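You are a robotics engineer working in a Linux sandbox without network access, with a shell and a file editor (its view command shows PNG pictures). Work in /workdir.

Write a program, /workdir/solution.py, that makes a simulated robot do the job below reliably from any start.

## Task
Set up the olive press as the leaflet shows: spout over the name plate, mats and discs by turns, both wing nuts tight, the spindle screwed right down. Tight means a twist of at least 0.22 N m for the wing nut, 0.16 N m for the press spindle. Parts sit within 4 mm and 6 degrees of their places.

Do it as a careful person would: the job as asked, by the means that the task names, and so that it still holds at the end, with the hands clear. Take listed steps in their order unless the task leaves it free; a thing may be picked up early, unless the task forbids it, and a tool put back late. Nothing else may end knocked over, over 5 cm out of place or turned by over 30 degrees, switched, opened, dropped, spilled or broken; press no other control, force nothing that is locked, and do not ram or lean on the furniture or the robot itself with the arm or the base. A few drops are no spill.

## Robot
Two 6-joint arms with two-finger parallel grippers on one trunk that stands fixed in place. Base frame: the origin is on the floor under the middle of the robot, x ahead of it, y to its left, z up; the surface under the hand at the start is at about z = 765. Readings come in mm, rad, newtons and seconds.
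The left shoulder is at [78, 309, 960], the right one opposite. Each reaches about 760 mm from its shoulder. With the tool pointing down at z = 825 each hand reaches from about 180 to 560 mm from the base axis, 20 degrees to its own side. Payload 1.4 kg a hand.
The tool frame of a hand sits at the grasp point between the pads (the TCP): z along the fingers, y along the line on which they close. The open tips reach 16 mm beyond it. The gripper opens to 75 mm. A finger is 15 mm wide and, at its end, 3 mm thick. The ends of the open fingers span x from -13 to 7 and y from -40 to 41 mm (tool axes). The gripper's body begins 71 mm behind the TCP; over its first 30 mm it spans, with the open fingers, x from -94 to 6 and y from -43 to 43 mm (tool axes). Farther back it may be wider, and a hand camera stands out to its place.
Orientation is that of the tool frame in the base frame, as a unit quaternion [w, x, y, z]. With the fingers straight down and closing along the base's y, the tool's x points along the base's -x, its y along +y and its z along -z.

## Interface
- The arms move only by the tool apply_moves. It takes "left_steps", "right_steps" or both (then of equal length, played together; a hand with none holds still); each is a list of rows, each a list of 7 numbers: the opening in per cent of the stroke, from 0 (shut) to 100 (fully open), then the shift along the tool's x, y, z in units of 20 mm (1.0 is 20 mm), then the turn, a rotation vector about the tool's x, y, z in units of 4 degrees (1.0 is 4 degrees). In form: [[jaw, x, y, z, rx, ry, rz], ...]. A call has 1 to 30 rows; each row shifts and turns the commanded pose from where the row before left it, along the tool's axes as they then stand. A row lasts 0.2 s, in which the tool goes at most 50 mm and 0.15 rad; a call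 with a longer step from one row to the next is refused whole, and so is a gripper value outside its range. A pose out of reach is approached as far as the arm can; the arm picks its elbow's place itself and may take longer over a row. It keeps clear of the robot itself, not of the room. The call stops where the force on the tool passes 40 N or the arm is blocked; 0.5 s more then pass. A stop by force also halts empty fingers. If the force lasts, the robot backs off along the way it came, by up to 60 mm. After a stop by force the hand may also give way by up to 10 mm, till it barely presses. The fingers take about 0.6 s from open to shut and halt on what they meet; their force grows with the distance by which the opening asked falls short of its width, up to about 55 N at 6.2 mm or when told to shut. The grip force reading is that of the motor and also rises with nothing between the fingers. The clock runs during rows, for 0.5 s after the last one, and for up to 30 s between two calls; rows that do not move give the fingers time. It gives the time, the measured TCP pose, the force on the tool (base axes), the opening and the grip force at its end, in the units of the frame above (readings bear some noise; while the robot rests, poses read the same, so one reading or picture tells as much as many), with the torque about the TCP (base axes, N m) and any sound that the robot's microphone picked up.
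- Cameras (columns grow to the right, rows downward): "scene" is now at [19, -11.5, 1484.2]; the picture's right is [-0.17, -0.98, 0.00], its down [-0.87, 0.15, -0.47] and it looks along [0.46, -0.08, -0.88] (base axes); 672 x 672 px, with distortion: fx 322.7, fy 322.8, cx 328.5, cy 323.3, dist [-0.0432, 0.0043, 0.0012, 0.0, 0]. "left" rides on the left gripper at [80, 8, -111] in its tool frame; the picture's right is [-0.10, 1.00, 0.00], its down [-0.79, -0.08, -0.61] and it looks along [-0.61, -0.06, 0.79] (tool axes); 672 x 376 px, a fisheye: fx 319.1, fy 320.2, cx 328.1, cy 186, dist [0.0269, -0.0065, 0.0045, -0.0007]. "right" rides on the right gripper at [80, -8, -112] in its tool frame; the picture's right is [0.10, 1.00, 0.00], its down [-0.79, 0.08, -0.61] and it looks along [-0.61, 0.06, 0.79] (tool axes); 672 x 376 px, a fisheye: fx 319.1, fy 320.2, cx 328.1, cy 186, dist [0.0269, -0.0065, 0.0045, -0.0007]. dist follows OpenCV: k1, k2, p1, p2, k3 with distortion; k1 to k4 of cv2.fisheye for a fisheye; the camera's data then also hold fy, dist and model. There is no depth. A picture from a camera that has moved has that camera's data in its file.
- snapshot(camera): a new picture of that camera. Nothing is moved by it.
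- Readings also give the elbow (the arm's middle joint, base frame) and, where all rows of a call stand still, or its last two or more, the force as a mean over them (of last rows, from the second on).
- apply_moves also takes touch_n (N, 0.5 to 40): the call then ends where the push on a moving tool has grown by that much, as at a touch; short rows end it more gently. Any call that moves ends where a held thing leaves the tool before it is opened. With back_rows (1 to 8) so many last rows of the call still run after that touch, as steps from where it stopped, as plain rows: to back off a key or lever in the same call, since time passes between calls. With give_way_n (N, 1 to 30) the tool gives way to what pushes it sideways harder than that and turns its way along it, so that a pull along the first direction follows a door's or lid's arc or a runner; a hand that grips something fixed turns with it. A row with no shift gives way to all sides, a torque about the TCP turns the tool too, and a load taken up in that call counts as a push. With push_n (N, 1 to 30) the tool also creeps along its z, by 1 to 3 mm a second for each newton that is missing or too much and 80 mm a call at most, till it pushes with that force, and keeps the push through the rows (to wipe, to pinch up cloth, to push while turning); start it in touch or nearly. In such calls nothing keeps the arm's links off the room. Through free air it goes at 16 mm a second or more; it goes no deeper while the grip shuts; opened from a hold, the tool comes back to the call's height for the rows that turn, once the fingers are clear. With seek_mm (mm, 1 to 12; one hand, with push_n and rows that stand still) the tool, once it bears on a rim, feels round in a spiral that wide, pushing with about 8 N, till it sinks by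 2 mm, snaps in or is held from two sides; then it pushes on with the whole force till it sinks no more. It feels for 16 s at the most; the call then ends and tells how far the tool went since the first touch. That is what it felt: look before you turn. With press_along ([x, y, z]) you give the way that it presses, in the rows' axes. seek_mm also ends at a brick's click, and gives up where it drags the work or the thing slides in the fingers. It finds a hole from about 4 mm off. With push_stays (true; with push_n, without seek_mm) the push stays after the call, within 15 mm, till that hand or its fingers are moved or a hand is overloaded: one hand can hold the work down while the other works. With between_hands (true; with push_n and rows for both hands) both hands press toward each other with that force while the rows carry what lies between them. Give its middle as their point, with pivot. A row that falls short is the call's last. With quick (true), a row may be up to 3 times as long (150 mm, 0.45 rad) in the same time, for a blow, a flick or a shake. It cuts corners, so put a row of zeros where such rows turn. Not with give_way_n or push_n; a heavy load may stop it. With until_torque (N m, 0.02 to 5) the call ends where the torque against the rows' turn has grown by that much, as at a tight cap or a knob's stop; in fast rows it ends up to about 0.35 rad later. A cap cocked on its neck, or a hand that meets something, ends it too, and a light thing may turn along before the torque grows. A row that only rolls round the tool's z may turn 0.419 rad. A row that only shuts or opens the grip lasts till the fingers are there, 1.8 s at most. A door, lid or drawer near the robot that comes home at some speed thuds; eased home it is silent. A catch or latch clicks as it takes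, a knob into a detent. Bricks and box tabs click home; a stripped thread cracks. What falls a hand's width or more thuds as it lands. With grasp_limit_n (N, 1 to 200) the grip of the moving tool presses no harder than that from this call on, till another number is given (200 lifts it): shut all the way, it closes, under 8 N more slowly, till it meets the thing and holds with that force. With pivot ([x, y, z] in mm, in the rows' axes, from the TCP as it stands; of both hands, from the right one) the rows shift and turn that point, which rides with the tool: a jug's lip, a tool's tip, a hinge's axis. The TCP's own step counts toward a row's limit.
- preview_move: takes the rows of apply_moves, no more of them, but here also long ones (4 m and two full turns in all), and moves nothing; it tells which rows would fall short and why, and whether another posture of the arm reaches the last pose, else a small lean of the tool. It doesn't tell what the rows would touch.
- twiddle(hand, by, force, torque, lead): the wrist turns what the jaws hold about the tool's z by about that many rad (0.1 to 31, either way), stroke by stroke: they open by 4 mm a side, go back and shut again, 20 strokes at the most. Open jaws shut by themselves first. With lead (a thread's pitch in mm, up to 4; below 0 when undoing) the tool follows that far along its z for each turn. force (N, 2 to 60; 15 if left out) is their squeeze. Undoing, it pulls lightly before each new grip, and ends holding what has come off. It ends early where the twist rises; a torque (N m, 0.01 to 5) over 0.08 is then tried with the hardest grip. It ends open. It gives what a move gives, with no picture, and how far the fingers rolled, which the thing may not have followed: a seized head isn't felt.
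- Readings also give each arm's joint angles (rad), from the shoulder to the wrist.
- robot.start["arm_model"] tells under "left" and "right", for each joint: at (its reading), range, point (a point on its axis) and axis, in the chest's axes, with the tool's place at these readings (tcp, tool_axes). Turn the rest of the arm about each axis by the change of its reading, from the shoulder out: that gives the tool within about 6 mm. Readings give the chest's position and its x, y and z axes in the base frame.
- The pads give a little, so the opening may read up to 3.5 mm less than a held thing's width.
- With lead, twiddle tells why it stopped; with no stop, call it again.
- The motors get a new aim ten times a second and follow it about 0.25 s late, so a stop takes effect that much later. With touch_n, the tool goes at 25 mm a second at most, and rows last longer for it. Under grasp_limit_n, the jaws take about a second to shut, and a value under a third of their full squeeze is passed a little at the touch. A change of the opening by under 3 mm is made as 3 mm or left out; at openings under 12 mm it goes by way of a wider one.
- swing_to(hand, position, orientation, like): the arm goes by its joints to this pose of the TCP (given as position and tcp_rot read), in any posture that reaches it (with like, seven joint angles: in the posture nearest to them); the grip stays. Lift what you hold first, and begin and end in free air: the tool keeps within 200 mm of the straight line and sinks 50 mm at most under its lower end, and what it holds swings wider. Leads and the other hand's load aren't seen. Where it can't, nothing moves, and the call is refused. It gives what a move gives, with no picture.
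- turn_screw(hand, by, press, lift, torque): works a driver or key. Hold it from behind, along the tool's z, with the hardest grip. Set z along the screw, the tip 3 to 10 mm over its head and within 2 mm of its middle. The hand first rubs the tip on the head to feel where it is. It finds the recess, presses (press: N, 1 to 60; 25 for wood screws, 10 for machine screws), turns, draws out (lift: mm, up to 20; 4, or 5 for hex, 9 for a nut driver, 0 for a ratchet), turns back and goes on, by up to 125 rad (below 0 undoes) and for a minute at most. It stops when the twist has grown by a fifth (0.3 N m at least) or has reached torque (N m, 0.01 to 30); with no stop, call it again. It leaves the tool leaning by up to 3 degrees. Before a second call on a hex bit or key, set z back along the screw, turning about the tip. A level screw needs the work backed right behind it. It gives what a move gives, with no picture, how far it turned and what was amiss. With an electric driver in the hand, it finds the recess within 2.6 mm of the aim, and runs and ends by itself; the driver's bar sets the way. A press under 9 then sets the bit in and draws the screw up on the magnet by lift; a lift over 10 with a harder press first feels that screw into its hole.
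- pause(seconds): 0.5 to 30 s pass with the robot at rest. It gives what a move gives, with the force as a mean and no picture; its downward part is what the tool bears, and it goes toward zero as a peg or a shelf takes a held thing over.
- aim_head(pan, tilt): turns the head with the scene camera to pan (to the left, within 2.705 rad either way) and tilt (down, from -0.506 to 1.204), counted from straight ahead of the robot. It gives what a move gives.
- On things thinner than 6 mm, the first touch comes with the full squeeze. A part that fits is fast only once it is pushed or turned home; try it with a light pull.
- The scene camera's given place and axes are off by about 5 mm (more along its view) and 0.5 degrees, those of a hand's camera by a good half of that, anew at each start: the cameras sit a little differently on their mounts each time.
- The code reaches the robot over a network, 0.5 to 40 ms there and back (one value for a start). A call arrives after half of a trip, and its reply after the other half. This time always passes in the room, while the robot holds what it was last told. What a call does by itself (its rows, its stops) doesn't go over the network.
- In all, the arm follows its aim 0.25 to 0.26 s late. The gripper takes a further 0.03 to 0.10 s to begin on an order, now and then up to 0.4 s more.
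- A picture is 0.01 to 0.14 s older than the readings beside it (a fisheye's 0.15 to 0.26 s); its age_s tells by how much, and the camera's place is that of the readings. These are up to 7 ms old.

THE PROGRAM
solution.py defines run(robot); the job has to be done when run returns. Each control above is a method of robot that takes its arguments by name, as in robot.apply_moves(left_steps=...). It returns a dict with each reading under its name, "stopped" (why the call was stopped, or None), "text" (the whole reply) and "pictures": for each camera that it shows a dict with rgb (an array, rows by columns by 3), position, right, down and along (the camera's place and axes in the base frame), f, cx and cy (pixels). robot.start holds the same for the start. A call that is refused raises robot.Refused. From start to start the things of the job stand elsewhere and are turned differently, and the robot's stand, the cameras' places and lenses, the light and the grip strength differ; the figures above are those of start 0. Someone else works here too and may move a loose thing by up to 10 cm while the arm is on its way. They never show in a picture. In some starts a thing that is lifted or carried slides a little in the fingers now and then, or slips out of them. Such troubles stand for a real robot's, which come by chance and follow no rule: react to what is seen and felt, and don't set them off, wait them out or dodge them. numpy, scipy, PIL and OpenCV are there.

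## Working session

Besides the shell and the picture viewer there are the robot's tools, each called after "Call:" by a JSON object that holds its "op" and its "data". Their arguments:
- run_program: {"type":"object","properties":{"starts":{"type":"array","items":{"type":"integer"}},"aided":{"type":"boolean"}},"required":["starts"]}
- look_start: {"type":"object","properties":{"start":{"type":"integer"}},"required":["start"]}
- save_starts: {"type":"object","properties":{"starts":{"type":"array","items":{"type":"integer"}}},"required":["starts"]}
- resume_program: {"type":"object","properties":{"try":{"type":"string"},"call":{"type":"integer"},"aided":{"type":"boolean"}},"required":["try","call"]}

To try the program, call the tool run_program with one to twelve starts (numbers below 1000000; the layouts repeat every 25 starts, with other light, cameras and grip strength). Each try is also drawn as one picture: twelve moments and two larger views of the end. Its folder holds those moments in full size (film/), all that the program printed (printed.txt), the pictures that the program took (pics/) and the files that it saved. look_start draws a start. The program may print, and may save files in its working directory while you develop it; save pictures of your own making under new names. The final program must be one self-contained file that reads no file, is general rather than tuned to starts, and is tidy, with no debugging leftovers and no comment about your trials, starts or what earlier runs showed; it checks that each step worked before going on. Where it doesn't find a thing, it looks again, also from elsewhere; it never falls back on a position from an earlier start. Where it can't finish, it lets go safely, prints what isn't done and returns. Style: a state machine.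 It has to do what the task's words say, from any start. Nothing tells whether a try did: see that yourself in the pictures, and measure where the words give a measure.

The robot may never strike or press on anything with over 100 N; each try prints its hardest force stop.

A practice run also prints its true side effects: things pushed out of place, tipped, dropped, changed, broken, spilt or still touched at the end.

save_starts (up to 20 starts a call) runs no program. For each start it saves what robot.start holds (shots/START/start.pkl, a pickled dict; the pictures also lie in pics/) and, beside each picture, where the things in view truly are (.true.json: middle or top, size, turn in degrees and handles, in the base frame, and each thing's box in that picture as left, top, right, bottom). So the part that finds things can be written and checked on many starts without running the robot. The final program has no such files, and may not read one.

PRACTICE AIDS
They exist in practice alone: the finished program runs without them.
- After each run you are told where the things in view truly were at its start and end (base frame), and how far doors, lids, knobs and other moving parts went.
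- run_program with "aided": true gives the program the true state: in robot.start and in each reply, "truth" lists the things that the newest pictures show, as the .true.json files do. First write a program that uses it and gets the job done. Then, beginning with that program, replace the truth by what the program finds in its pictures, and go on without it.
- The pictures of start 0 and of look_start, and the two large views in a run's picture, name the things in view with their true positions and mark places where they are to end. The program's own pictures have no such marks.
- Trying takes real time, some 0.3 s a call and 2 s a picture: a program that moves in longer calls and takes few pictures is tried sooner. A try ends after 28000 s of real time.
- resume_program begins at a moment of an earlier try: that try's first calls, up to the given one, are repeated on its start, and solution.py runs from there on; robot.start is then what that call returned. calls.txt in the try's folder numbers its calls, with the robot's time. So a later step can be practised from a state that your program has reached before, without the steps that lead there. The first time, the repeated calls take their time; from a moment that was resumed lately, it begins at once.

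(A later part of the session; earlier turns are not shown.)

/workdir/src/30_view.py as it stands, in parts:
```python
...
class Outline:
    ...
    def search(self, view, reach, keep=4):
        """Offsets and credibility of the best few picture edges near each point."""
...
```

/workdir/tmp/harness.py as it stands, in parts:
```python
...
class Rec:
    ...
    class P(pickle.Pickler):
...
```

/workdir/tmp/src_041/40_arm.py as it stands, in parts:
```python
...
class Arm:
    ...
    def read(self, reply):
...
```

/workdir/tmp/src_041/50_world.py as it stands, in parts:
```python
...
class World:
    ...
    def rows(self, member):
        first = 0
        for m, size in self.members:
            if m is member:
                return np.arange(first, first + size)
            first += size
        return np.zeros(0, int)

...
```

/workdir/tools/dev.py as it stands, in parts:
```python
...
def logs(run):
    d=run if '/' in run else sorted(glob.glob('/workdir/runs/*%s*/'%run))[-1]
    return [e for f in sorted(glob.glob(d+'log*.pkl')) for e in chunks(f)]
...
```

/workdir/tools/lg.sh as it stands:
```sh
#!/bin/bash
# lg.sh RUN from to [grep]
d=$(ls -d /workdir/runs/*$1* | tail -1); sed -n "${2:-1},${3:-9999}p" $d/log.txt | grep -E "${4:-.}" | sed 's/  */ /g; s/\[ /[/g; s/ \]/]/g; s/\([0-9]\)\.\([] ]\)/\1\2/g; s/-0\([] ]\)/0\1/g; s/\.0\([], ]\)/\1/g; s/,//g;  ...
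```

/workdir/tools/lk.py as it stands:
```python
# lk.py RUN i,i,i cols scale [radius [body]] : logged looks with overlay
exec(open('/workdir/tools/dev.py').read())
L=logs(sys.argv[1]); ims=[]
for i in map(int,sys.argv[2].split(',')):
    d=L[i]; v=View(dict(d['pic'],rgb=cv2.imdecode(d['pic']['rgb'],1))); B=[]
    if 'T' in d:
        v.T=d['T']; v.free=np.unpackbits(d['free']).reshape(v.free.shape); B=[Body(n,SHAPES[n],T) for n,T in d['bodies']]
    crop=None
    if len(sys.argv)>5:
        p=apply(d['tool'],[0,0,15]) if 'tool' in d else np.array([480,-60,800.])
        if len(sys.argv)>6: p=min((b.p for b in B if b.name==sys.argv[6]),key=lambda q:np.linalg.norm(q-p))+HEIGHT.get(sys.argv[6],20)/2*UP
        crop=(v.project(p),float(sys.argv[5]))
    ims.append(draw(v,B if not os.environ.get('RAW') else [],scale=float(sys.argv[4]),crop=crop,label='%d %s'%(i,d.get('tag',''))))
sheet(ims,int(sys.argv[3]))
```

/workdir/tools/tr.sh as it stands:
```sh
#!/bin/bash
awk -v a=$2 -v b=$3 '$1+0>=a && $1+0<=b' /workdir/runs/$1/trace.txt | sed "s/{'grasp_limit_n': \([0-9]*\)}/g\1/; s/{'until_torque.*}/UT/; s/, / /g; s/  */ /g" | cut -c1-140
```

```bash
cd /workdir && W=120 tools/lg.sh 042_start101 132 163
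```

```text
 [57]r mat 0.51/69 d1.7/0.9 [514.9 -56.4 846.3] y-20 t0.9 T [511 -61] z847 y-124 t0
 [58]l mat 0.71/135 d0.6/0.7 [514.9 -56.8 846.7] y-20 t0.2 T [511 -61] z847 y-124 t0 pin 0.72/25 [-0.9 0.5]
Setback with the block: CHAOS ('astray' 'pick').
305 1318s RECOVER block 
305 1318s SURVEY block 
 [60]r base 0.61/102 tray 0.71/96 tray 0.73/144 
 [61]r base 0.53/134 tray 0.59/90 tray 0.75/139 
 [62]l base 0.70/87 tray 0.80/143 tray 0.55/102 
 [63]l base 0.54/116 tray 0.84/135 tray 0.41/93 
325 1358s LOCATE block 
 found spindle [535.5 -246.9 773] y100 t0.3
 found nut [387.9 -395.1 771.6] y53 t1.1
 found nut [470.7 -322.3 771.1] y109 t1.6
 found block [640.5 -349.7 766.8] y0 t1.7
 found beam [335.2 -302.8 780.4] y179 t0.5
325 1408s PICK block right w55 o71 p33 h9
 [64]r block 0.65/119 d2.2/1.7 [642 -348.2 766.4] y10 t0.5 T [640 -352] z765 y-125 t0
 closed 54.9 miss [0.9 0.1 1]
 [65]r block 0.59/94 d2.2/0.1 [642.9 -348 787.4] y10 t0.4 T [640 -352] z787 y-125 t0
337 1452s CARRY block 
339 1465s FIT block right w56 o72 p35 h50
 [66]r block 0.57/93 d1.5/0.6 [513 -57.6 886.2] y50 t0.7 T [508 -62] z887 y-85 t0 pin 0.48/8 [-1.3 0.6]
 [67]l block 0.56/24 d0.7/0.1 [512.6 -58.2 886.3] y50 t0.7 T [508 -62] z887 y-85 t0
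 settle 4 lower True mouth [-1.4 0.6 12.3] from [0.5 -0.5 3.7] to [0.3 -0.5 -0.4]
353 1522s INSPECT block 
 [68]l block 0.57/70 d1.6/0.6 [514.2 -55.6 859.2] y50 t0.6 T [510 -59] z860 y-85 t0
 [69]r block 0.58/117 d0.3/0.3 [514.3 -55.8 859.4] y50 t0.4 T [510 -59] z860 y-85 t0
355 1527s PICK beam left w32 o48 p50 h-91
 [70]l beam 0.60/116 d1.6/0.7 [334.1 -304 780.7] y179 t0.2 T [330 -306] z781 y-91 t0
 closed 31.6 miss [-0.4 0.1 -0.3]
 [71]l beam 0.57/86 d3.9/1.3 [331.9 -301.6 803.1] y179 t1.5 T [328 -304] z797 y-91 t1
370 1562s CARRY beam 
```

```bash
cd /workdir && W=125 tools/lg.sh 042_start113 80 84;  W=125 tools/lg.sh 042_start113 98 113; W=125 tools/lg.sh 042_start101 226 270 | grep -v 'wind\|LOCATE'; W=125 tools/lg.sh 042_start102 219 245 | grep -v 'wind\|LOCATE'
```

```text
 [27]r pin 0.67/39 d0.7/0.5 [510 -59.1 818.9] y10 t0.9 T [511 -60] z819 y-70 t1
 [28]l pin 0.75/24 d0.4/0.4 [510.3 -59 818.6] y10 t1.2 T [511 -60] z819 y-70 t1
 settle 2 lower True mouth [0.8 -0.2 10.1] from [0.2 -0.4 3.2] to [-0.7 -0.6 -0.4]
136 845s INSPECT pin 
 [29]l pin 0.68/36 d0.1/0.2 [510.8 -59.2 800.8] y0 t0.3 T [511 -61] z801 y-70 t0
171 951s PICK disc left w59 o75 p31 h14
 [37]l disc 0.70/79 d0.6/0.2 [524.9 143.5 784.7] y14 t0.8 T [526 142] z785 y-89 t0
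 closed 57.3 miss [0.9 0.1 0.9]
 [38]l disc 0.67/65 d0.8/0.5 [524.7 143.4 806.1] y14 t0.3 T [525 142] z806 y-89 t0
183 978s CARRY disc 
185 990s FIT disc left w59 o75 p31 h-60
 [39]l disc 0.70/64 d4.4/0.4 [507.3 -59.2 887.5] y-60 t0.3 T [507 -62] z887 y-164 t0 pin 0.52/27 [1 0]
 [40]r disc 0.66/19 d0.5/0.1 [507.5 -59.6 887.2] y-60 t0.4 T [507 -62] z887 y-164 t0 pin 0.61/23 [0.8 0.3]
 settle 4 lower True mouth [0.8 0.3 42.1] from [0.7 -0.2 5] to [-1.4 -1.3 0.6]
203 1060s INSPECT disc 
 [41]r disc 0.70/37 d1.2/0.6 [509.6 -59.1 825.6] y-60 t0.6 T [514 -59] z824 y-164 t0 pin 0.60/10 [0.3 0.7]
 [42]l disc 0.69/70 d5.0/1.2 [513.6 -56.4 824.4] y-60 t1.8 T [514 -59] z824 y-164 t0 pin 0.65/42 [5.6 3.1]
Setback with the disc: it sits 3.5 mm and 1.2 degrees off.
205 1065s RECOVER disc 
205 1070s PICK disc left w59 o75 p36 h69
 [43]l disc 0.70/77 d0.3/0 [432.9 241.2 785] y69 t0.6 T [433 240] z785 y-89 t0
505 2298s PICK spindle right w24 o40 p35 h84
 [97]r spindle 0.72/113 d0.6/0.5 [535.2 -245.8 772.5] y99 t0.4 T [531 -250] z773 y-81 t0
 closed 22.6 miss [0.1 1.6 0.3]
Setback with the spindle: DROPPED ('drop' 'pick' 0.6) at [532.6 -250.2 868.1].
516 2327s RECOVER spindle 
 [98]r base 0.67/119 tray 0.53/10 tray 0.56/174 
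 found spindle [534.9 -246.2 772.8] y107 t0.6
522 2345s PICK spindle right w24 o40 p34 h-58
 [99]r spindle 0.63/111 d1.3/1.1 [536 -245.6 772.2] y-72 t1.3 T [531 -250] z773 y-73 t0
 closed 22.6 miss [-0.4 0.7 1.3]
 [100]r spindle 0.59/91 d1.7/0.8 [533.2 -247.7 803.5] y-71 t1.4 T [528 -251] z805 y-73 t1
533 2368s CARRY spindle 
536 2384s FIT spindle right w24 o40 p35 h56
 [101]r spindle 0.65/92 d0.6/0.9 [511 -58.9 926.6] y40 t0.6 T [507 -62] z927 y39 t0 LOW leaflet 0.03/36
 [102]l spindle 0.61/59 d0.2/0.3 [511.2 -59 926.6] y40 t0.4 T [507 -62] z927 y39 t0
 settle 4 lower True mouth [-0.2 -0.8 4.8] from [-0.1 0.7 3.8] to [0.5 -2.4 -1.5]
 thread False [511.3 -58.3 912.5] y-20 t1.5
 [103]r spindle 0.66/92 d0.9/0.2 [513 -57.8 922.4] y41 t0.8 T [510 -61] z922 y40 t1 LOW leaflet 0.03/36
 [104]l spindle 0.56/60 d0.3/0.3 [513.3 -57.7 922.3] y40 t0.6 T [510 -61] z922 y40 t1
 settle 4 lower True mouth [-1.1 -1.3 4.8] from [-0.6 -0.9 2.4] to [0 -0.7 -2.7]
 thread False [512.7 -59.4 910.9] y-20 t1.4
 [105]r spindle 0.67/92 d1.4/0.3 [510.5 -58.7 922.5] y41 t0.9 T [507 -62] z922 y40 t1 LOW leaflet 0.04/36
 [106]l spindle 0.65/46 d0.2/0.1 [510.6 -58.8 922.6] y41 t0.8 T [507 -62] z922 y40 t1
 settle 4 lower True mouth [-1.2 -1.8 4.9] from [-0.7 1.5 3.8] to [-1.2 -1.6 -1.1]
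 thread False [511.8 -57.7 912.3] y-20 t0.9
 [107]r spindle 0.67/92 d0.7/0.2 [511.6 -58.7 925.3] y41 t0.4 T [508 -61] z925 y40 t1 LOW leaflet 0.07/36
 [108]l spindle 0.67/46 d0.7/0.3 [512 -58.2 925.1] y40 t0.2 T [508 -61] z925 y40 t1
 settle 4 lower True mouth [-0.7 -0.9 4.9] from [-0.7 -0.8 5.1] to [-0.1 -1.7 -3.5]
 thread False [512.1 -57.4 916] y-19 t0.9
 [109]r spindle 0.65/92 d0.9/0.3 [512.8 -58.6 926.6] y42 t0.4 T [510 -61] z926 y41 t1
 [110]l spindle 0.56/61 d0.7/0.5 [513.2 -58.1 926.5] y41 t0.1 T [510 -61] z926 y41 t1
 settle 4 lower True mouth [-2.2 -1.8 4.9] from [-1.1 0.3 3.6] to [-0.5 -0.7 -4.1]
 thread False [512.6 -57.1 912.9] y-21 t0.8
 [111]r spindle 0.49/99 d9.3/7.4 [515.3 -65.5 920] y34 t5.6 T [506 -63] z919 y38 t1 LOW leaflet 0.01/35
 [112]l spindle 0.69/62 d4.8/5.6 [519.1 -68.4 919.2] y38 t10 T [506 -63] z919 y38 t1
 settle 4 lower False mouth [-0.5 -2.1 4.9] from [0.9 0 6.2] to [1.2 -1 3.7]
Setback with the spindle: it does not go onto the beam.
620 2935s RECOVER spindle 
488 2015s CARRY spindle 
Setback with the spindle: DROPPED ('drop' 'carry' 0.47) at [492.2 -180 1058.6].
490 2029s RECOVER spindle 
 [94]r base 0.70/174 tray 0.78/47 tray 0.60/203 
 [95]r base 0.73/71 tray 0.71/111 tray 0.67/166 
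 found spindle [461 -273.2 784.8] y176 t90.9
498 2061s PICK spindle right w15 o31 p8 h174
 [96]r spindle 0.56/75 d2.2/1.8 [462.5 -272 783.8] y-6 t90.2 T [468 -245] z768 y-12 t90 LOW leaflet 0.00/29
 closed 15.4 miss [0.7 -1.1 1.4]
 [97]r spindle 0.68/45 d0.7/0.6 [464.3 -272.3 812.4] y-7 t90.8 T [469 -245] z797 y-13 t90 LOW leaflet 0.00/33
507 2086s CARRY spindle 
510 2130s FIT spindle right w17 o33 p90 h40
 [98]r spindle 0.74/41 d3.3/1.5 [508.7 -55.3 927.2] y-50 t1.2 T [507 -59] z926 y-49 t0
 [99]l spindle 0.56/47 d2.1/0.8 [507.4 -56.7 926.1] y-50 t0.9 T [507 -59] z926 y-49 t0
 settle 4 lower True mouth [-0.5 -0.4 4.7] from [0.3 -0.4 1.7] to [0.1 -0.5 -0.4]
 thread False [509.4 -61.3 915.7] y-110 t1.2
 [100]r spindle 0.74/32 d2.3/1.4 [510 -57.1 923.3] y-51 t0.9 T [508 -60] z922 y-50 t1
 [101]l spindle 0.49/50 d1.2/0.9 [509.6 -57.6 922.3] y-50 t1.3 T [508 -60] z922 y-50 t1
 settle 4 lower True mouth [-1.1 -0.4 4.8] from [-0.3 0.2 3.2] to [-0.2 -0.4 0.5]
 thread False [509.3 -60.2 917.5] y-110 t1.1
 [102]r spindle 0.77/29 d1.4/0.4 [509.2 -60.6 923.3] y-51 t0.6 T [508 -63] z921 y-51 t3
 [103]l spindle 0.57/37 d1.9/0.3 [507.7 -61.3 922.3] y-51 t0.8 T [508 -63] z921 y-51 t3
```

```bash
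cd /workdir && W=110 tools/lg.sh 042_start104 38 330 'found|PICK|pin [0-9]|closed' | grep -v 'found [^p]' | head -14; echo; W=110 tools/lg.sh 042_start105 52 100 'found pin|PICK|pin [0-9]|closed' | head -3; echo;  W=110 tools/lg.sh 042_start100 85 135 'found|PICK'; python - <<'EOF'
exec(open('/workdir/tools/dev.py').read())
for run,name,a in (('042_start100','filled olive mat',30),('042_start104','centre pin',12)):
    seen={}
    for i,d in enumerate(logs(run)[a:]):
        for t in d['truth'] or []:
            if t['name']==name and t['centre'][2]<812: seen.setdefault((*np.round(np.array(t['centre'])/4).astype(int).tolist(),),[t['centre'],t['yaw'],t['tilt'],[]])[3].append(i+a)
    print(run,[(*v[:3],v[3][:4],len(v[3])) for v in seen.values()])
EOF
```

```text
 found pin [517.8 53.4 787.4] y104 t97.7
 found pin [515.5 52.2 788.3] y97 t96.4
 found pin [517 53.4 793.3] y95 t100.5
120 719s PICK pin left w12 o20 p48 h-6
 [26]l pin 0.62/69 d4.9/1 [498.9 122.1 779.3] y-32 t79.6 T [511 91] z770 y20 t96
 found pin [497.9 121.9 785.4] y-18 t87.4
 found pin [496.4 120 782.8] y-13 t89.6
 found pin [497.6 122.9 785.3] y-25 t90.8
 found pin [499.9 122.4 783.7] y-25 t85.6
322 1974s PICK pin left w12 o20 p18 h-100
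 [73]l pin 0.19/52 d0.0/0 [499.9 122.4 783.7] y-75 t85.6 T [515 93] z770 y31 t95 LOW base 0.22/77leaflet 0.00/
 found pin [497.9 121.8 785.3] y-66 t89.5
 found pin [497.1 122.4 785.7] y-79 t91.1
 found pin [497.5 122.3 784.9] y-80 t86.9

 found pin [716.5 -15.5 775.7] y0 t1.1
 found pin [712.8 -14.2 775.8] y-2 t3.6

231 1086s PICK mat left w59 o75 p35 h50
261 1215s PICK disc left w59 o75 p36 h9
042_start100 [([436.0, 136.0, 791.0], -88.0, 0, [30, 31, 32, 33], 4), ([538.0, 240.0, 791.0], -88.0, 0, [30, 31, 32, 33], 18), ([49.0, 191.0, 52.0], -163.0, 0, [35, 36, 37, 38], 194)]
042_start104 [([346.0, 118.0, 809.0], -90.0, 0, [12], 1), ([511.0, 91.0, 782.0], 20.0, 96, [14, 15, 16, 17], 13), ([515.0, 93.0, 782.0], 31.0, 95, [27, 28, 29, 30], 108)]
```

```bash
cd /workdir && cat > tmp/sl.py <<'EOF'
import glob,re,numpy as np,os
for d in sorted(glob.glob('runs/0*/')):
    if not os.path.exists(d+'trace.txt') or not os.path.exists(d+'log.txt'): continue
    T={}
    for l in open(d+'trace.txt'):
        m=re.match(r'(\d+) (.) (\S+) rows(\d+).*pos\[(.*?)\] open (\S+)',l)
        if m: T[int(m.group(1))]=(m.group(2),m.group(3),int(m.group(4)),np.array(eval(m.group(5))),float(m.group(6)))
    part='';npk=0
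    for l in open(d+'log.txt'):
        m=re.match(r'\d+ \d+s (\w+) (\w+)',l)
        if m: part=m.group(2); npk+=m.group(1) in('PICK','SCREW')
        m=re.search(r'STOP (\d+) stopped in row (\d+).*left the tool',l)
        if m and int(m.group(1)) in T:
            n=int(m.group(1)); h=T[n][0]; ks=[k for k in sorted(T) if k<=n and T[k][0]==h]; c=[k for k in ks if 'set_jaws<close' in T[k][1]]
            if not c: continue
            ks=[k for k in ks if k>=c[-1]]; P=np.array([T[k][3] for k in ks])
            print(d[5:-1],part,'grip#',npk,T[n][1],'rows',sum(T[k][2] for k in ks[1:-1])+int(m.group(2)),'path %.0f'%np.linalg.norm(np.diff(P,axis=0),axis=1).sum(),'net',(P[-1]-P[0]).round(),'open',T[ks[0]][4],T[ks[-2]][4])
EOF
python tmp/sl.py; ls -d runs/0*/ | cut -c6-8 | uniq -c | tail -16 | tr '\n' ' '
```

```text
025_start53 pan grip# 1 travel<go<carry rows 18 path 135 net [ 61. -77.  76.] open 54.8 54.8
025_start66 pan grip# 3 travel<go<carry rows 30 path 211 net [186.   2.  58.] open 59.0 59.0
025_start71 pan grip# 1 travel<go<carry rows 14 path 75 net [ 5. -2. 74.] open 54.8 54.8
027_start81 beam grip# 1 line<pick rows 10 path 30 net [ 1. -4. 29.] open 31.4 31.4
      6 027      12 028       1 029       1 030       1 031       1 032      12 033       8 034      10 035       1 036       1 037       1 038       1 039       1 040      10 041      10 042 Traceback (most recent call last):
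  File "/workdir/tmp/sl.py", line 17, in <module>
    print(d[5:-1],part,'grip#',npk,T[n][1],'rows',sum(T[k][2] for k in ks[1:-1])+int(m.group(2)),'path %.0f'%np.linalg.norm(np.diff(P,axis=0),axis=1).sum(),'net',(P[-1]-P[0]).round(),'open',T[ks[0]][4],T[ks[-2]][4])
                                                                                                                                                                                                            ~~^^^^
IndexError: list index out of range
```

```bash
cd /workdir && sed -i "s/if not c: continue/if not c or c[-1]==n: continue/" tmp/sl.py && python tmp/sl.py | tail -n +5 | sed 's/  */ /g'
```

```text
028_start113 pan grip# 1 travel<go<carry rows 18 path 115 net [ 40. -55. 84.] open 59.3 59.3
028_start113 pan grip# 2 travel<go<carry rows 35 path 376 net [ 82. -312. 155.] open 54.6 54.6
028_start113 mat grip# 8 travel<go<carry rows 22 path 165 net [ 22. -119. 108.] open 58.9 58.9
028_start113 nut grip# 38 wind<screw rows 14 path 11 net [ 8. 8. -1.] open 40.2 40.2
028_start117 nut grip# 37 line<pick rows 6 path 19 net [ 3. -2. 19.] open 18.6 18.6
028_start121 nut grip# 56 wind<screw rows 8 path 16 net [-2. -8. 14.] open 40.3 40.3
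033_start100 mat grip# 7 line<pick rows 10 path 22 net [-1. 0. 22.] open 57.6 57.6
033_start101 block grip# 11 line<pick rows 10 path 26 net [ 2. 2. 26.] open 55.0 55.0
033_start102 nut grip# 36 travel<go<carry rows 17 path 142 net [43. 97. 76.] open 18.7 18.5
033_start102 nut grip# 61 wind<screw rows 15 path 20 net [ 0. 20. 2.] open 40.3 40.3
033_start102 spindle grip# 63 travel<go<carry rows 18 path 136 net [ -9. 36. 129.] open 22.9 22.9
033_start102 spindle grip# 64 line<pick rows 6 path 23 net [ 6. 1. 22.] open 10.1 10.1
033_start107 mat grip# 3 travel<go<carry rows 16 path 121 net [ 0. 79. 80.] open 57.0 57.0
033_start120 nut grip# 34 wind<screw rows 15 path 20 net [-6. 19. -4.] open 40.3 40.3
034_start108 pan grip# 1 travel<go<carry rows 14 path 72 net [-11. -17. 68.] open 54.8 54.8
034_start108 block grip# 10 travel<go<carry rows 15 path 76 net [-24. 14. 68.] open 55.0 55.0
034_start141 nut grip# 79 wind<screw rows 18 path 4 net [2. 2. 3.] open 40.3 40.3
034_start141 nut grip# 80 travel<go<reach rows 108 path 109 net [ 2. -1. 21.] open 40.3 35.6
034_start141 nut grip# 81 line<settle rows 160 path 162 net [ 4. 1. -2.] open 40.3 35.6
041_start152 disc grip# 6 travel<go<carry rows 22 path 77 net [ 15. -48. 42.] open 56.4 56.4
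041_start152 nut grip# 58 wind<run_down rows 23 path 15 net [-7. 14. 1.] open 40.2 40.2
041_start158 nut grip# 54 wind<run_down rows 22 path 5 net [-5. 1. -0.] open 40.3 40.3
041_start162 pan grip# 1 line<settle rows 87 path 404 net [ 166. -314. 52.] open 54.8 54.8
041_start162 pan grip# 2 line<pick rows 8 path 29 net [ 2. 4. 29.] open 59.4 59.4
042_start113 disc grip# 9 line<pick rows 8 path 36 net [ 2. 1. 36.] open 56.6 56.6
```

```bash
cd /workdir && W=115 tools/lg.sh 042_start101 270 300 'found|PICK|spindle [0-9]|closed|Setb|SET_|STOP|SHORT'; echo ...; W=115 tools/lg.sh 042_start101 405 510 'found|PICK|spindle [0-9]|closed|Setb|SET_|STOP|thread'; python - <<'EOF'
exec(open('/workdir/tools/dev.py').read())
last=None
for i,d in enumerate(logs('042_start101')):
    for t in d['truth'] or []:
        if t['name']=='pressing block' and i>70 and (last is None or np.linalg.norm(last-np.array(t['centre']))>4): last=np.array(t['centre']); print(i,d['n'],last)
EOF
```

```text
 SHORT 624 ut of reach approached as far as the arm can: row 25 (row 25: the arm would meet the robot's body; short
Setback with the spindle: the right arm fell short.
626 2993s SET_DOWN spindle right w24 o32 p72 h-36
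 [113]r spindle 0.21/100 d2.9/0.2 [492.6 -377.4 849.1] y20 t90.8 T [458 -350] z833 y-20 t94 LOW leaflet 0.15/76spin
 [114]r spindle 0.22/100 d0.4/0.1 [492.8 -377.1 848.9] y20 t90.8 T [458 -350] z833 y-20 t94 LOW leaflet 0.15/76spin
 [115]r spindle 0.15/99 d0.0/0 [492.7 -378.3 785] y20 t91.1 T [463 -358] z770 y-30 t90 LOW leaflet 0.21/79spindle 0
 found spindle [453.4 -381.6 783.1] y152 t89.0
639 3036s PICK spindle right w15 o31 p2 h118
 [118]r spindle 0.02/80 d0.0/0 [453.4 -381.6 783.1] y-28 t89 T [423 -302] z770 y-16 t90 LOW spindle 0.02/80
Setback with the spindle: it is not where it was.
 found spindle [420.1 -328 785.1] y170 t91.0
653 3093s PICK spindle right w15 o31 p5 h175
 [122]r spindle 0.53/78 d1.4/1.3 [420 -327.2 784] y-11 t90 T [423 -302] z770 y-16 t90
...
 thread False [512.5 -56.2 911.7] y-130 t1.7
 [162]l spindle 0.63/45 d1.6/0.9 [514.9 -55.7 926.2] y-70 t0.6 T [509 -59] z925 y-70 t0
 [163]r spindle 0.58/43 d0.6/0.1 [514.5 -55.8 925.7] y-70 t0.5 T [509 -59] z925 y-70 t0
 thread True [512.7 -56.4 905.2] y-129 t0.9
 [164]r spindle 0.22/54 d0.0/4 [512.7 -56.4 905.2] y-133 t0.9 T [511 -59] z876 y-131 t0
 [165]l spindle 0.07/62 d0.0/20 [512.7 -56.4 905.2] y-153 t0.9 T [511 -59] z876 y-131 t0 LOW leaflet 0.03/33mat 0.1
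Setback with the spindle: it is not on its seat.
 found spindle [661.1 -213.4 775.7] y90 t9.8
985 4535s PICK spindle right w12 o28 p38 h54
 [178]r spindle 0.26/100 d0.0/0 [661.1 -213.4 775.7] y90 t9.8 T [511 -59] z876 y-131 t0
Setback with the spindle: it is not where it was.
 found spindle [672 -216.4 766] y94 t5.7
Setback with the spindle: no grip takes it to its seat.
 found spindle [679.7 -214.8 767.1] y96 t14.1
1088 5154s PICK spindle right w12 o20 p44 h-5
 [203]r spindle 0.35/90 d4.0/6.1 [682.5 -211.9 766.5] y-89 t14.2 T [511 -59] z876 y-131 t0
Setback with the spindle: it lies otherwise than it seemed.
1095 5186s PICK spindle right w12 o28 p71 h55
 [204]r spindle 0.28/68 d0.0/0 [682.5 -211.9 766.5] y91 t14.2 T [511 -59] z876 y-131 t0 LOW leaflet 0.10/113
Setback with the spindle: it is not where it was.
71 370 [510. -59. 873.]
113 627 [246. 108.  13.]
```

```bash
cd /workdir && python - <<'EOF'
exec(open('/workdir/tools/dev.py').read())
L=logs('042_start101')
for i in (109,110,111,112,113,116):
    d=L[i]; print(i,d['n'],[(t['name'].split()[-1],*np.int32(t['centre']).tolist(),t['tilt']) for t in d['truth'] if t['name'].split()[-1] in('block','pin','base','disc','pan','beam')])
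EOF
tools/tr.sh 042_start101 606 625 | cut -c1-110; python tools/lk.py 042_start101 110,112 2 0.9
```

```text
109 595 [('base', 510, -60, 846, 0), ('pan', 496, -60, 807, 0), ('pin', 510, -60, 837, 0), ('disc', 510, -61, 844, 0), ('disc', 511, -61, 826, 0), ('beam', 509, -61, 907, 180), ('block', 511, -59, 873, 0)]
110 596 [('base', 510, -60, 846, 0), ('pan', 496, -60, 807, 0), ('pin', 510, -60, 837, 0), ('disc', 510, -61, 844, 0), ('disc', 511, -61, 826, 0), ('beam', 509, -61, 907, 180), ('block', 511, -59, 873, 0)]
111 609 [('base', 510, -60, 846, 0), ('pan', 496, -60, 807, 0), ('pin', 510, -60, 837, 0), ('disc', 510, -61, 844, 0), ('disc', 511, -61, 826, 0), ('beam', 509, -61, 907, 180), ('block', 511, -59, 873, 0)]
112 610 [('base', 510, -60, 846, 0), ('pan', 496, -60, 807, 0), ('pin', 510, -60, 837, 0), ('disc', 510, -61, 844, 0), ('disc', 511, -61, 826, 0), ('beam', 509, -61, 907, 180), ('block', 511, -59, 873, 0)]
113 627 [('base', 511, -60, 846, 0), ('pan', 495, -61, 807, 0), ('pin', 328, -65, 801, 169), ('disc', 332, -64, 780, 180), ('disc', 328, -65, 798, 180), ('beam', 510, -60, 907, 180), ('block', 246, 108, 13, 180)]
116 636 [('base', 511, -60, 846, 0), ('pan', 495, -61, 807, 0), ('pin', 328, -65, 801, 169), ('disc', 332, -64, 780, 180), ('disc', 328, -65, 798, 180), ('beam', 510, -60, 907, 180), ('block', 246, 108, 13, 180)]
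606 r line<start_thread rows17 pos[510.9 -71.5 966.6] open 22.6 grip 42 F[-0.8 -0.3 -2.0] tz 0.03
607 r line<fit rows4 pos[509.9 -72.1 977.8] open 22.4 grip 40 F[-2.1 -0.5 -1.3] tz 0.00
608 r line<fit rows20 pos[509.5 -71.5 978.9] open 22.4 grip 40 F[-1.1 0.4 -1.3] tz -0.03
611 r line<fit rows2 pos[509.5 -69.6 985.7] open 22.4 grip 40 F[-10.7 -3.7 -5.3] tz 0.01
612 r line<settle rows13 pos[510.5 -70.6 979.7] open 22.4 grip 41 F[-1.1 0.4 -1.9] tz 0.01
613 r line<settle rows13 pos[511.0 -70.6 982.8] open 22.4 grip 40 F[0.0 -0.1 -1.5] tz -0.03
614 r line<settle rows13 pos[511.6 -70.9 979.5] open 22.4 grip 41 F[0.5 -0.2 -1.7] tz -0.02
615 r line<settle rows13 pos[511.7 -69.5 984.3] open 22.4 grip 40 F[-1.2 -1.4 -2.1] tz 0.03
616 r line<lower_into rows12 pos[511.0 -69.3 977.7] open 22.4 grip 41 F[1.2 -0.2 -0.4] tz -0.01
617 r line<lower_into rows11 pos[511.4 -68.8 977.6] open 22.4 grip 41 F[-2.5 -0.3 -0.8] tz 0.00
618 r line<lower_into rows13 pos[512.3 -68.5 977.2] open 22.4 grip 40 F[0.9 -1.1 1.3] tz -0.03
619 r line<fit rows3 pos[511.1 -68.9 987.7] open 22.4 grip 40 F[-5.2 -1.1 -4.7] tz -0.05
620 r line<fit rows10 pos[510.5 -70.6 984.8] open 22.4 grip 41 F[2.4 0.1 -0.5] tz -0.01
621 l swing [0. 0. 0.] open 75.0 
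622 l travel<park<go<carry rows21 pos[255.0 454.8 989.2] open 75.0 grip 0 F[-0.9 0.1 -0.5] tz 0.02
623 r swing [0. 0. 0.] open 22.4 
624 r travel<go<carry rows28 pos[333.8 9.7 901.0] open 22.6 grip 41 F[-13.5 1.1 18.4] tz 0.14
625 r swing [-1.2 1.5 3. ] open 22.5 
```

View /workdir/tmp/m.png

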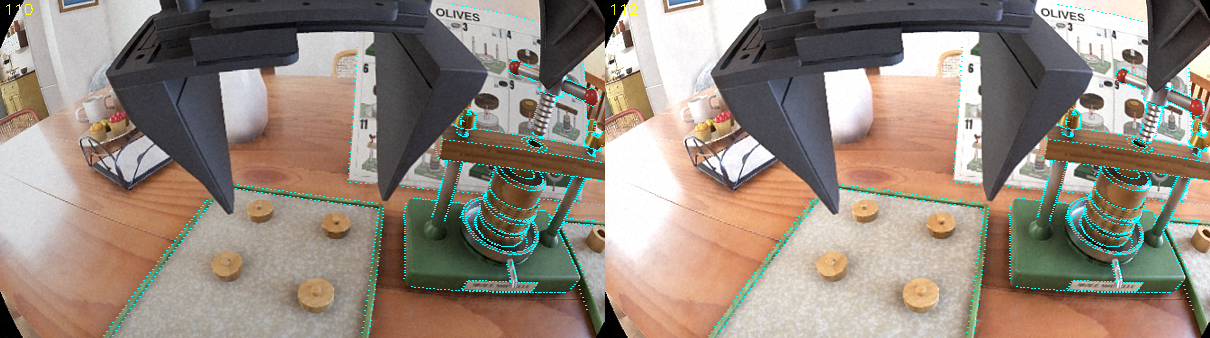

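```bash
cd /workdir && wc -l src/*.py && cat src/80_job.py
```

```text
   171 src/10_geom.py
   174 src/20_shape.py
   197 src/25_parts.py
    93 src/27_handling.py
   195 src/30_view.py
    86 src/32_search.py
    77 src/35_hand.py
   186 src/40_arm.py
   142 src/50_world.py
   122 src/55_find.py
   129 src/60_plan.py
   151 src/65_moves.py
    86 src/70_skills.py
   407 src/80_job.py
  2216 total


# ------------------------------------------------------------------ the state machine

MOST_TRIES = 14


class Job:
    """Each state is a method that does one thing, checks it and returns the next state."""

    def __init__(self, robot):
        right, left = Arm(robot, "right"), Arm(robot, "left")
        right.other, left.other = left, right
        self.robot, self.world = robot, World([right, left])
        self.base, self.fitted = None, []
        self.part = self.hold = self.release = self.berth = self.search = self.view = self.errand = None
        self.astray, self.regrip, self.snug, self.strokes, self.sweep = True, False, False, 0, 0.0
        self.troubles = self.picks = 0

    def run(self):
        state = self.survey
        while state:
            try:
                state = state()
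            except (Setback, self.robot.Refused) as trouble:
                print("Setback with the %s: %s." % (self.step.name, trouble))
                self.troubles += 1
                state = self.recover if self.troubles < MOST_TRIES else self.finish

    # -------------------------------------------------------------- what the states share

    @property
    def step(self):
        return STEPS[len(self.fitted)]

    @property
    def seat(self):
        return self.base.T @ pose(p=(0, self.step.y, self.step.z))

    @property
    def receiver(self):
        return next(b for b in (self.base, *self.fitted) if b.name == self.step.onto)

    @property
    def mouth(self):
        """Where the part's foot enters, as a shift from its seat."""
        return apply(self.receiver.T, (0, self.step.y, self.step.mouth)) - self.seat[:3, 3]

    @property
    def target(self):
        """The pose in which the held part is to come to rest."""
        return self.berth.body.T @ self.hold.turn

    @property
    def unscrewed(self):
        """How far the nut or the spindle has still to go down."""
        return self.part.p[2] - self.seat[2, 3] + THREADS[self.part.name].length

    def loose(self, *names):
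        return [b for b in self.world.named(*names) if b not in self.fitted]

    def missing(self, name):
        return sum(step.name == name for step in STEPS) - len(self.world.named(name))

    def room(self, arm, reserved=()):
        """What the arm keeps clear of, with the other arm as it stands and at the tool poses reserved for it."""
        postures = [arm.other.q] + [arm.other.joints(T)[0] for T in reserved]
        robot = [TRUNK] + [b for q in postures for b in arm.other.bulk(q)]
        return Room([b for b in self.world.bodies if b.holder is not arm] + robot)

    def park(self, arm):
        T = pose(DOWN_POSE, shoulder(arm.hand) * [1, 1.55, 1] + [195, 0, 30])
        if np.linalg.norm(arm.aim[:3, 3] - T[:3, 3]) > 40:
            travel(arm, self.room(arm), T)

    def go(self, arm, T):
        self.errand = arm, T
        self.park(arm.other)
        travel(arm, self.room(arm), T)

    def look(self, arm, twist=0):
        doubtful = [b for b in [self.part] + [self.receiver] * (self.step.onto == "pin") if b in self.world.bodies]
        self.view = self.world.look(arm, doubtful, twist)
        if any(self.view.refutes(b, 80) for b in self.world.named("tray", "base")):
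            self.astray = True
            raise Setback("the base or a tray is not where it was")
        return self.view

    def plan(self, body):
        return plan_move(self.world, body, self.seat, (self.step.drop, self.mouth[2] + HOVER))

    def lose(self, body):
        """Forgets where a part is and begins a search round its last place."""
        if body.holder:
            self.world.detach(body.holder, np.eye(6))
        self.world.remove(body)
        self.seek([body])

    def seek(self, lost=()):
        self.search = Search(self.world, lost, {self.step.name: [self.seat[:3, 3] + share * self.mouth for share in (0, 1)]})

    def watch(self, arm, slip=1.0):
        """Finds how the part lies in the fingers now."""
        body = arm.held
        if arm.opening < self.hold.grip.width - 8:
            raise Setback("it has slipped out of the fingers")
        for size in (slip, 4.0):
            self.world.loosen(body, slippage(arm.grip, size))
            if not self.look(arm, PARTS[body.name].twist).refutes(body, 30):
                break

    def call_helper(self, helper, reserved=()):
        """Sets the idle arm's camera to look at the mouth from the side, from a new place, if there is room for it."""
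        side = np.sign(shoulder(helper.hand)[1])
        target = apply(self.seat, (0, side * POST_Y * (self.step.name == "beam"), 0)) + self.mouth
        now, sight = (helper.T @ helper.mount)[:3, 3], unit((target - (helper.other.T @ helper.other.mount)[:3, 3]) * [1, 1, 0])

        def drawback(eye):
            alike = (unit((eye - target) * [1, 1, 0]) @ sight) ** 2 + (np.linalg.norm(eye - now) < 70)
            return np.linalg.norm(eye - target) + 0.3 * eye[2] + 300 * alike

        eyes = [around(target, side * bearing, rise, distance)
                for distance in (250, 300, 350) for bearing in range(112, 180, 12) for rise in (20, 30, 42)]
        helper.set_jaws(STROKE)
        for T in itertools.islice(vantages(helper, self.room(helper, reserved), target, sorted(eyes, key=drawback)), 4):
            with contextlib.suppress(Setback):
                return travel(helper, self.room(helper), T)

    def accept(self, body):
        self.fitted.append(body)
        self.strokes = self.troubles = self.picks = 0
        for arm in self.world.arms:
            arm.mishaps.clear()

    def unsettle(self, lean):
        """Allows for what handling may have shifted on the press; given a lean, takes the pin as upright within so many degrees."""
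        self.world.loosen(self.base, spread(0.3, 0, 0, 0.2))
        for body, step in zip(self.fitted, STEPS):
            self.world.loosen(body, spread(0.7, 0.2, 0.4, 0.4))
            if body.name == "pin" and lean:
                body.T = raised(self.fitted[0].T, step.z - STEPS[0].z)
                self.world.add(body, spread(0.6, 0.3, lean, 1))

    def study(self, arm, tray):
        """Learns the arm's errors, and which tray this is, from two pictures that also serve the search."""
        side, views = np.sign(shoulder(arm.hand)[1]), []
        for x, y, z, heading in ((-170, 30, 170, 0), (-30, 70, 165, -15)):
            self.go(arm, grasp(tray.p + (x, side * y, z), side * heading, 0))
            views.append(self.world.look(arm))
        best = likeliest(views, [Body("tray", shape, tray.T @ turn) for shape in TRAYS for turn in TWOFOLD], [])
        tray.shape, tray.T, self.view = best.shape, best.T, views[1]
        self.world.absorb(arm, views[1], [tray])
        fit(views[0], [tray.copy()], block_diag(spread(2, 2, 0.5, 0.5), FIXED))
        return views

    # -------------------------------------------------------------- states

    def survey(self):
        """Finds the base, the trays and the leaflet, and has each arm study its tray."""
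        world = self.world
        for arm in world.arms:
            self.park(arm)
        for pan, tilt in ((-0.12, 1.05), (0.15, 0.9), (-0.4, 1.2)):
            self.robot.aim_head(pan=pan, tilt=tilt)
            found = find_furniture(View(self.robot.snapshot(camera="scene")["pictures"]["scene"]))
            if found:
                break
        else:
            raise Setback("the base and the trays are not in view")
        for body in world.bodies:
            if not body.holder:
                world.remove(body)
        world.add_all(*found)
        trays = sorted(world.named("tray"), key=lambda b: b.p[1])
        views = [view for arm, tray in zip(world.arms, trays) for view in self.study(arm, tray)]
        before, self.base, self.astray = self.base, world.named("base")[0], False
        for body in self.fitted + [self.part] * bool(self.strokes):
            body.T = self.base.T @ inv(before.T) @ body.T
            world.add(body, spread(2, 0.5, 1, 2))
        self.seek()
        for view in views:
            self.search.add(view)
        return self.choose

    def choose(self):
        """Decides what comes next."""
        if len(self.fitted) == len(STEPS):
            return self.finish
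        if self.astray:
            return self.survey
        if self.search:
            return self.locate
        if self.strokes:
            return self.reach
        if self.part and self.part.holder:
            return self.carry
        if self.picks >= MOST_TRIES:
            return self.finish
        if not self.loose(self.step.name):
            self.seek()
            return self.locate
        (_, legs), self.part = min(((self.plan(b), b) for b in self.loose(self.step.name)), key=lambda choice: choice[0][0])
        if not legs:
            self.lose(self.part)
            raise Setback("no grip takes it to its seat")
        self.hold = legs[0][0][1]
        return self.pick

    def locate(self):
        """Looks for the missing parts in the pictures so far, and takes one more from elsewhere."""
        for name in PARTS:
            self.search.find(name, self.missing(name), max(1, (self.troubles - 1) * (name == self.step.name)))
        if not any(map(self.missing, PARTS)) or len(self.search.eyes) > 11:
            self.search.find(self.step.name, int(not self.loose(self.step.name)), 0.05)
            self.search = None
            self.astray = not self.loose(self.step.name)
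            if self.astray:
                raise Setback("it is nowhere to be seen")
            return self.choose
        for arm, T in self.search.overlooks(self.view):
            if not arm.held and Room(self.world.bodies).hand_gap(T, STROKE) > 25:
                self.go(arm, T)
                arm.set_jaws(STROKE)
                self.search.add(self.look(arm))
                return self.locate
        self.astray = True
        raise Setback("no place is left to look from")

    def pick(self):
        """Checks that the part still lies there, takes it and lifts it clear."""
        body, hold, arm, part = self.part, self.hold, self.hold.arm, PARTS[self.part.name]
        body.T = body.T @ hold.turn
        planned = body.T @ hold.grip.T
        arm.set_jaws(hold.opening)
        self.go(arm, hold.back(planned))
        self.world.loosen(body, spread(2, 0.4, 1, 3))
        if not self.look(arm).confirms(body):
            self.lose(body)
            raise Setback("it is not where it was")
        x = difference(body.T @ hold.grip.T, planned)
        if np.linalg.norm(x[:3]) > 5 or np.degrees(np.linalg.norm(x[3:])) > 9:
            raise Setback("it lies otherwise than it seemed")
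        rise = lift_height(Room(self.world.others(body)), body)
        close_on(hold, body.T @ hold.grip.T, part.squeeze)
        grip = pose_in_fingers(arm, body, hold.grip)
        self.world.attach(body, arm, grip, slippage(grip, 0.5))
        arm.weight, self.regrip, self.picks = part.weight, False, self.picks + 1
        arm.relax()
        arm.line(raised(arm.aim, rise), 4.0, shake=0.3)
        self.watch(arm, 1.5)
        return self.carry

    def carry(self):
        """Brings the held part over its seat, or over a free spot where it can be gripped anew."""
        arm = self.part.holder
        legs = not self.regrip and self.plan(self.part)[1] or plan_move(self.world, self.part)[1]
        if not legs:
            raise Setback("it cannot be put anywhere as it is held")
        self.berth, self.hold = legs[0][1]
        self.go(arm, raised(self.target, self.berth.rises[1]) @ inv(arm.grip))
        return self.fit if np.linalg.norm(self.berth.body.p - self.seat[:3, 3]) < 15 else self.set_down

    def set_down(self):
        """Puts the held part down on a free spot."""
        arm, drop = self.part.holder, self.berth.rises[0]
        self.watch(arm, 1.0)
        arm.line(raised(self.target, drop - 1) @ inv(arm.grip), 3.0, shake=0.6)
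        self.world.detach(arm, spread(2, 1.5, 4, 5))
        self.part.T = raised(self.part.T, -drop)
        let_go(self.hold)
        if not self.look(arm).confirms(self.part):
            self.lose(self.part)
        return self.choose

    def fit(self):
        """Lines the part up with both cameras, lowers it onto its seat and lets it go."""
        body, arm, step = self.part, self.part.holder, self.step
        ends = [self.target @ turn @ inv(arm.grip) for turn in headings(-FIRST_TURN * (body.name in THREADS), 1, 30)]
        for attempt, (lean, twist) in enumerate(((0, 0), (0, 0), (5, 0), (5, 1), (1, -1), (5, 0))):
            if attempt % 2 == 0:
                self.call_helper(arm.other, ends + [self.hold.back(T) for T in ends])
            self.unsettle(lean)
            self.watch(arm, 1.0)
            self.look(arm.other)
            seated = raised(self.seat, step.drop) @ turned(np.radians(twist)) @ self.hold.turn @ inv(arm.grip)
            mouth = self.mouth - step.drop * UP + rot_z(2.4 * attempt) @ [0.5 * np.sqrt(max(attempt - 1, 0)), 0, 0]
            arm.line(moved(seated, mouth + 8 * UP))
            arm.settle(moved(seated, mouth + 3.5 * UP), 0.5)
            if lower_into(arm, seated, mouth) and (body.name not in THREADS or start_thread(arm, THREADS[body.name].lead)):
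                self.world.detach(arm, spread(1.5, 2, 2, 2))
                body.T = raised(body.T, -step.drop)
                let_go(self.hold)
                return self.inspect
            arm.relax()
            arm.line(raised(arm.aim, mouth[2] + 9 - arm.miss(seated)[2]), 4.0)
            arm.line(moved(seated, mouth + 9 * UP), shake=0.6)
        raise Setback("it does not go onto the " + step.onto)

    def inspect(self):
        """Measures how the part sits."""
        body, arm = self.part, self.hold.arm
        self.unsettle(0.7)
        if body.name == "pin":
            body.T = self.seat
            self.world.add(body, spread(0.8, 1.5, 1, 1))
        views = [self.look(a, PARTS[body.name].twist) for a in (arm.other, arm)]
        if not any(view.confirms(body) for view in views):
            self.lose(body)
            raise Setback("it is not on its seat")
        if body.name in THREADS:
            self.strokes, self.snug = 1, False
            return self.choose
        off = inv(self.seat) @ body.T
        shift = np.linalg.norm(off[:3, 3] * [1, 1, 0.8])
        turn = max(abs(np.degrees(yaw_of(off))) * (body.name == "pan"), tilt_of(off) * (0.3 if body.name == "pin" else 0.7))
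        if shift > 3.2 or turn > 4:
            raise Setback("it sits %.1f mm and %.1f degrees off" % (shift, turn))
        self.accept(body)
        return self.choose

    def reach(self):
        """Chooses the next stroke for the nut or the spindle, and checks from there how it stands on its thread."""
        body, thread, world = self.part, THREADS[self.part.name], self.world
        body.T = turned(yaw_of(body.T), [*self.seat[:2, 3], body.p[2]])
        berth = Berth(world.arms, Room(world.others(body)), body.copy(turned(0, self.seat[:3, 3] - thread.length * UP)),
                      thread.grips, ROUND, (max(self.unscrewed - 3, 0), max(self.unscrewed, 0) + 2))
        busy = self.hold.arm
        self.hold, self.release, self.sweep = plan_stroke(
            berth, yaw_of(body.T), lambda arm, grip: 40 * (arm is not busy) + 250 * self.snug * (1 - grip.firmness))
        arm = self.hold.arm
        body.T = planned = body.T @ self.hold.turn
        arm.set_jaws(self.hold.opening)
        self.go(arm, self.hold.back(planned @ self.hold.grip.T))
        world.loosen(body, spread(0.4, 0.6, 0.3, 5))
        if self.snug or not self.look(arm, 24).confirms(body, 0.48):
            self.look(arm, 88)
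        if not self.view.confirms(body):
            world.loosen(body, spread(1, 2, 1, 5))
            self.call_helper(arm.other)
            if not self.look(arm.other, 88).confirms(body):
                self.strokes = 0
                self.lose(body)
                raise Setback("it does not show on its thread")
        self.strokes += 1
        if self.strokes > 70:
            raise Setback("it does not come tight")
        behind = np.degrees(wrap(yaw_of(body.T) - yaw_of(planned)))
        self.sweep += behind
        return self.screw if abs(behind) < 10 else self.reach

    def screw(self):
        """Gives the nut or the spindle one stroke, and tightens it once it has come down."""
        body, thread, arm = self.part, THREADS[self.part.name], self.hold.arm
        body.T = turned(yaw_of(body.T), [*self.seat[:2, 3], body.p[2]])
        self.park(arm.other)
        close_on(self.hold, body.T @ self.hold.grip.T, 22)
        arm.relax()
        before, firm, tight = arm.T, self.hold.grip.firmness > 0, False
        if not (self.snug and firm):
            self.snug = not run_down(arm, body.p, self.sweep, thread.lead)
        rest = self.sweep + np.degrees(yaw_of(arm.T @ inv(before)))
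        if self.snug and firm:
            tight, self.snug = tighten(arm, body.p, rest, thread.torque), rest < 60
        gone = yaw_of(arm.T @ inv(before))
        body.T = raised(body.T @ turned(gone), thread.lead * gone / (2 * np.pi))
        let_go(self.release if rest < self.sweep / 2 else self.hold)
        if tight and self.unscrewed > 3:
            raise Setback("it is tight %.0f mm before it is down" % self.unscrewed)
        if tight:
            self.accept(body)
        if not self.snug:
            self.troubles = 0
        return self.choose

    def recover(self):
        """Opens the fingers unless they hold a part, and notes where things keep going wrong."""
        if self.errand and self.troubles > 1:
            self.errand[0].mishaps.append(self.errand[1])
        for arm in self.world.arms:
            if arm.held and arm.opening < self.hold.grip.width - 8:
                self.lose(arm.held)
            if not arm.held and arm.jaw == 0:
                arm.set_jaws(min(max(arm.opening + 10, self.hold.opening), STROKE))
        self.regrip |= self.troubles % 2 == 0
        if self.troubles % 3 == 0 and self.part in self.loose(self.step.name) and not (self.part.holder or self.strokes):
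            self.lose(self.part)
        return self.choose

    def finish(self):
        """Puts down what is held, takes the hands clear and tells what is left undone."""
        self.regrip = True
        with contextlib.suppress(Setback, self.robot.Refused):
            if self.part and self.part.holder:
                self.carry()
                self.set_down()
        for arm in self.world.arms:
            with contextlib.suppress(Setback, self.robot.Refused):
                arm.set_jaws(max(arm.jaw, min(arm.opening + 10, STROKE)))
                if arm.held:
                    self.lose(arm.held)
                self.park(arm)
        undone = [step.name for step in STEPS[len(self.fitted):]]
        print("Not done: %s." % ", ".join(undone) if undone else "The press is set up.")


def run(robot):
    Job(robot).run()
```

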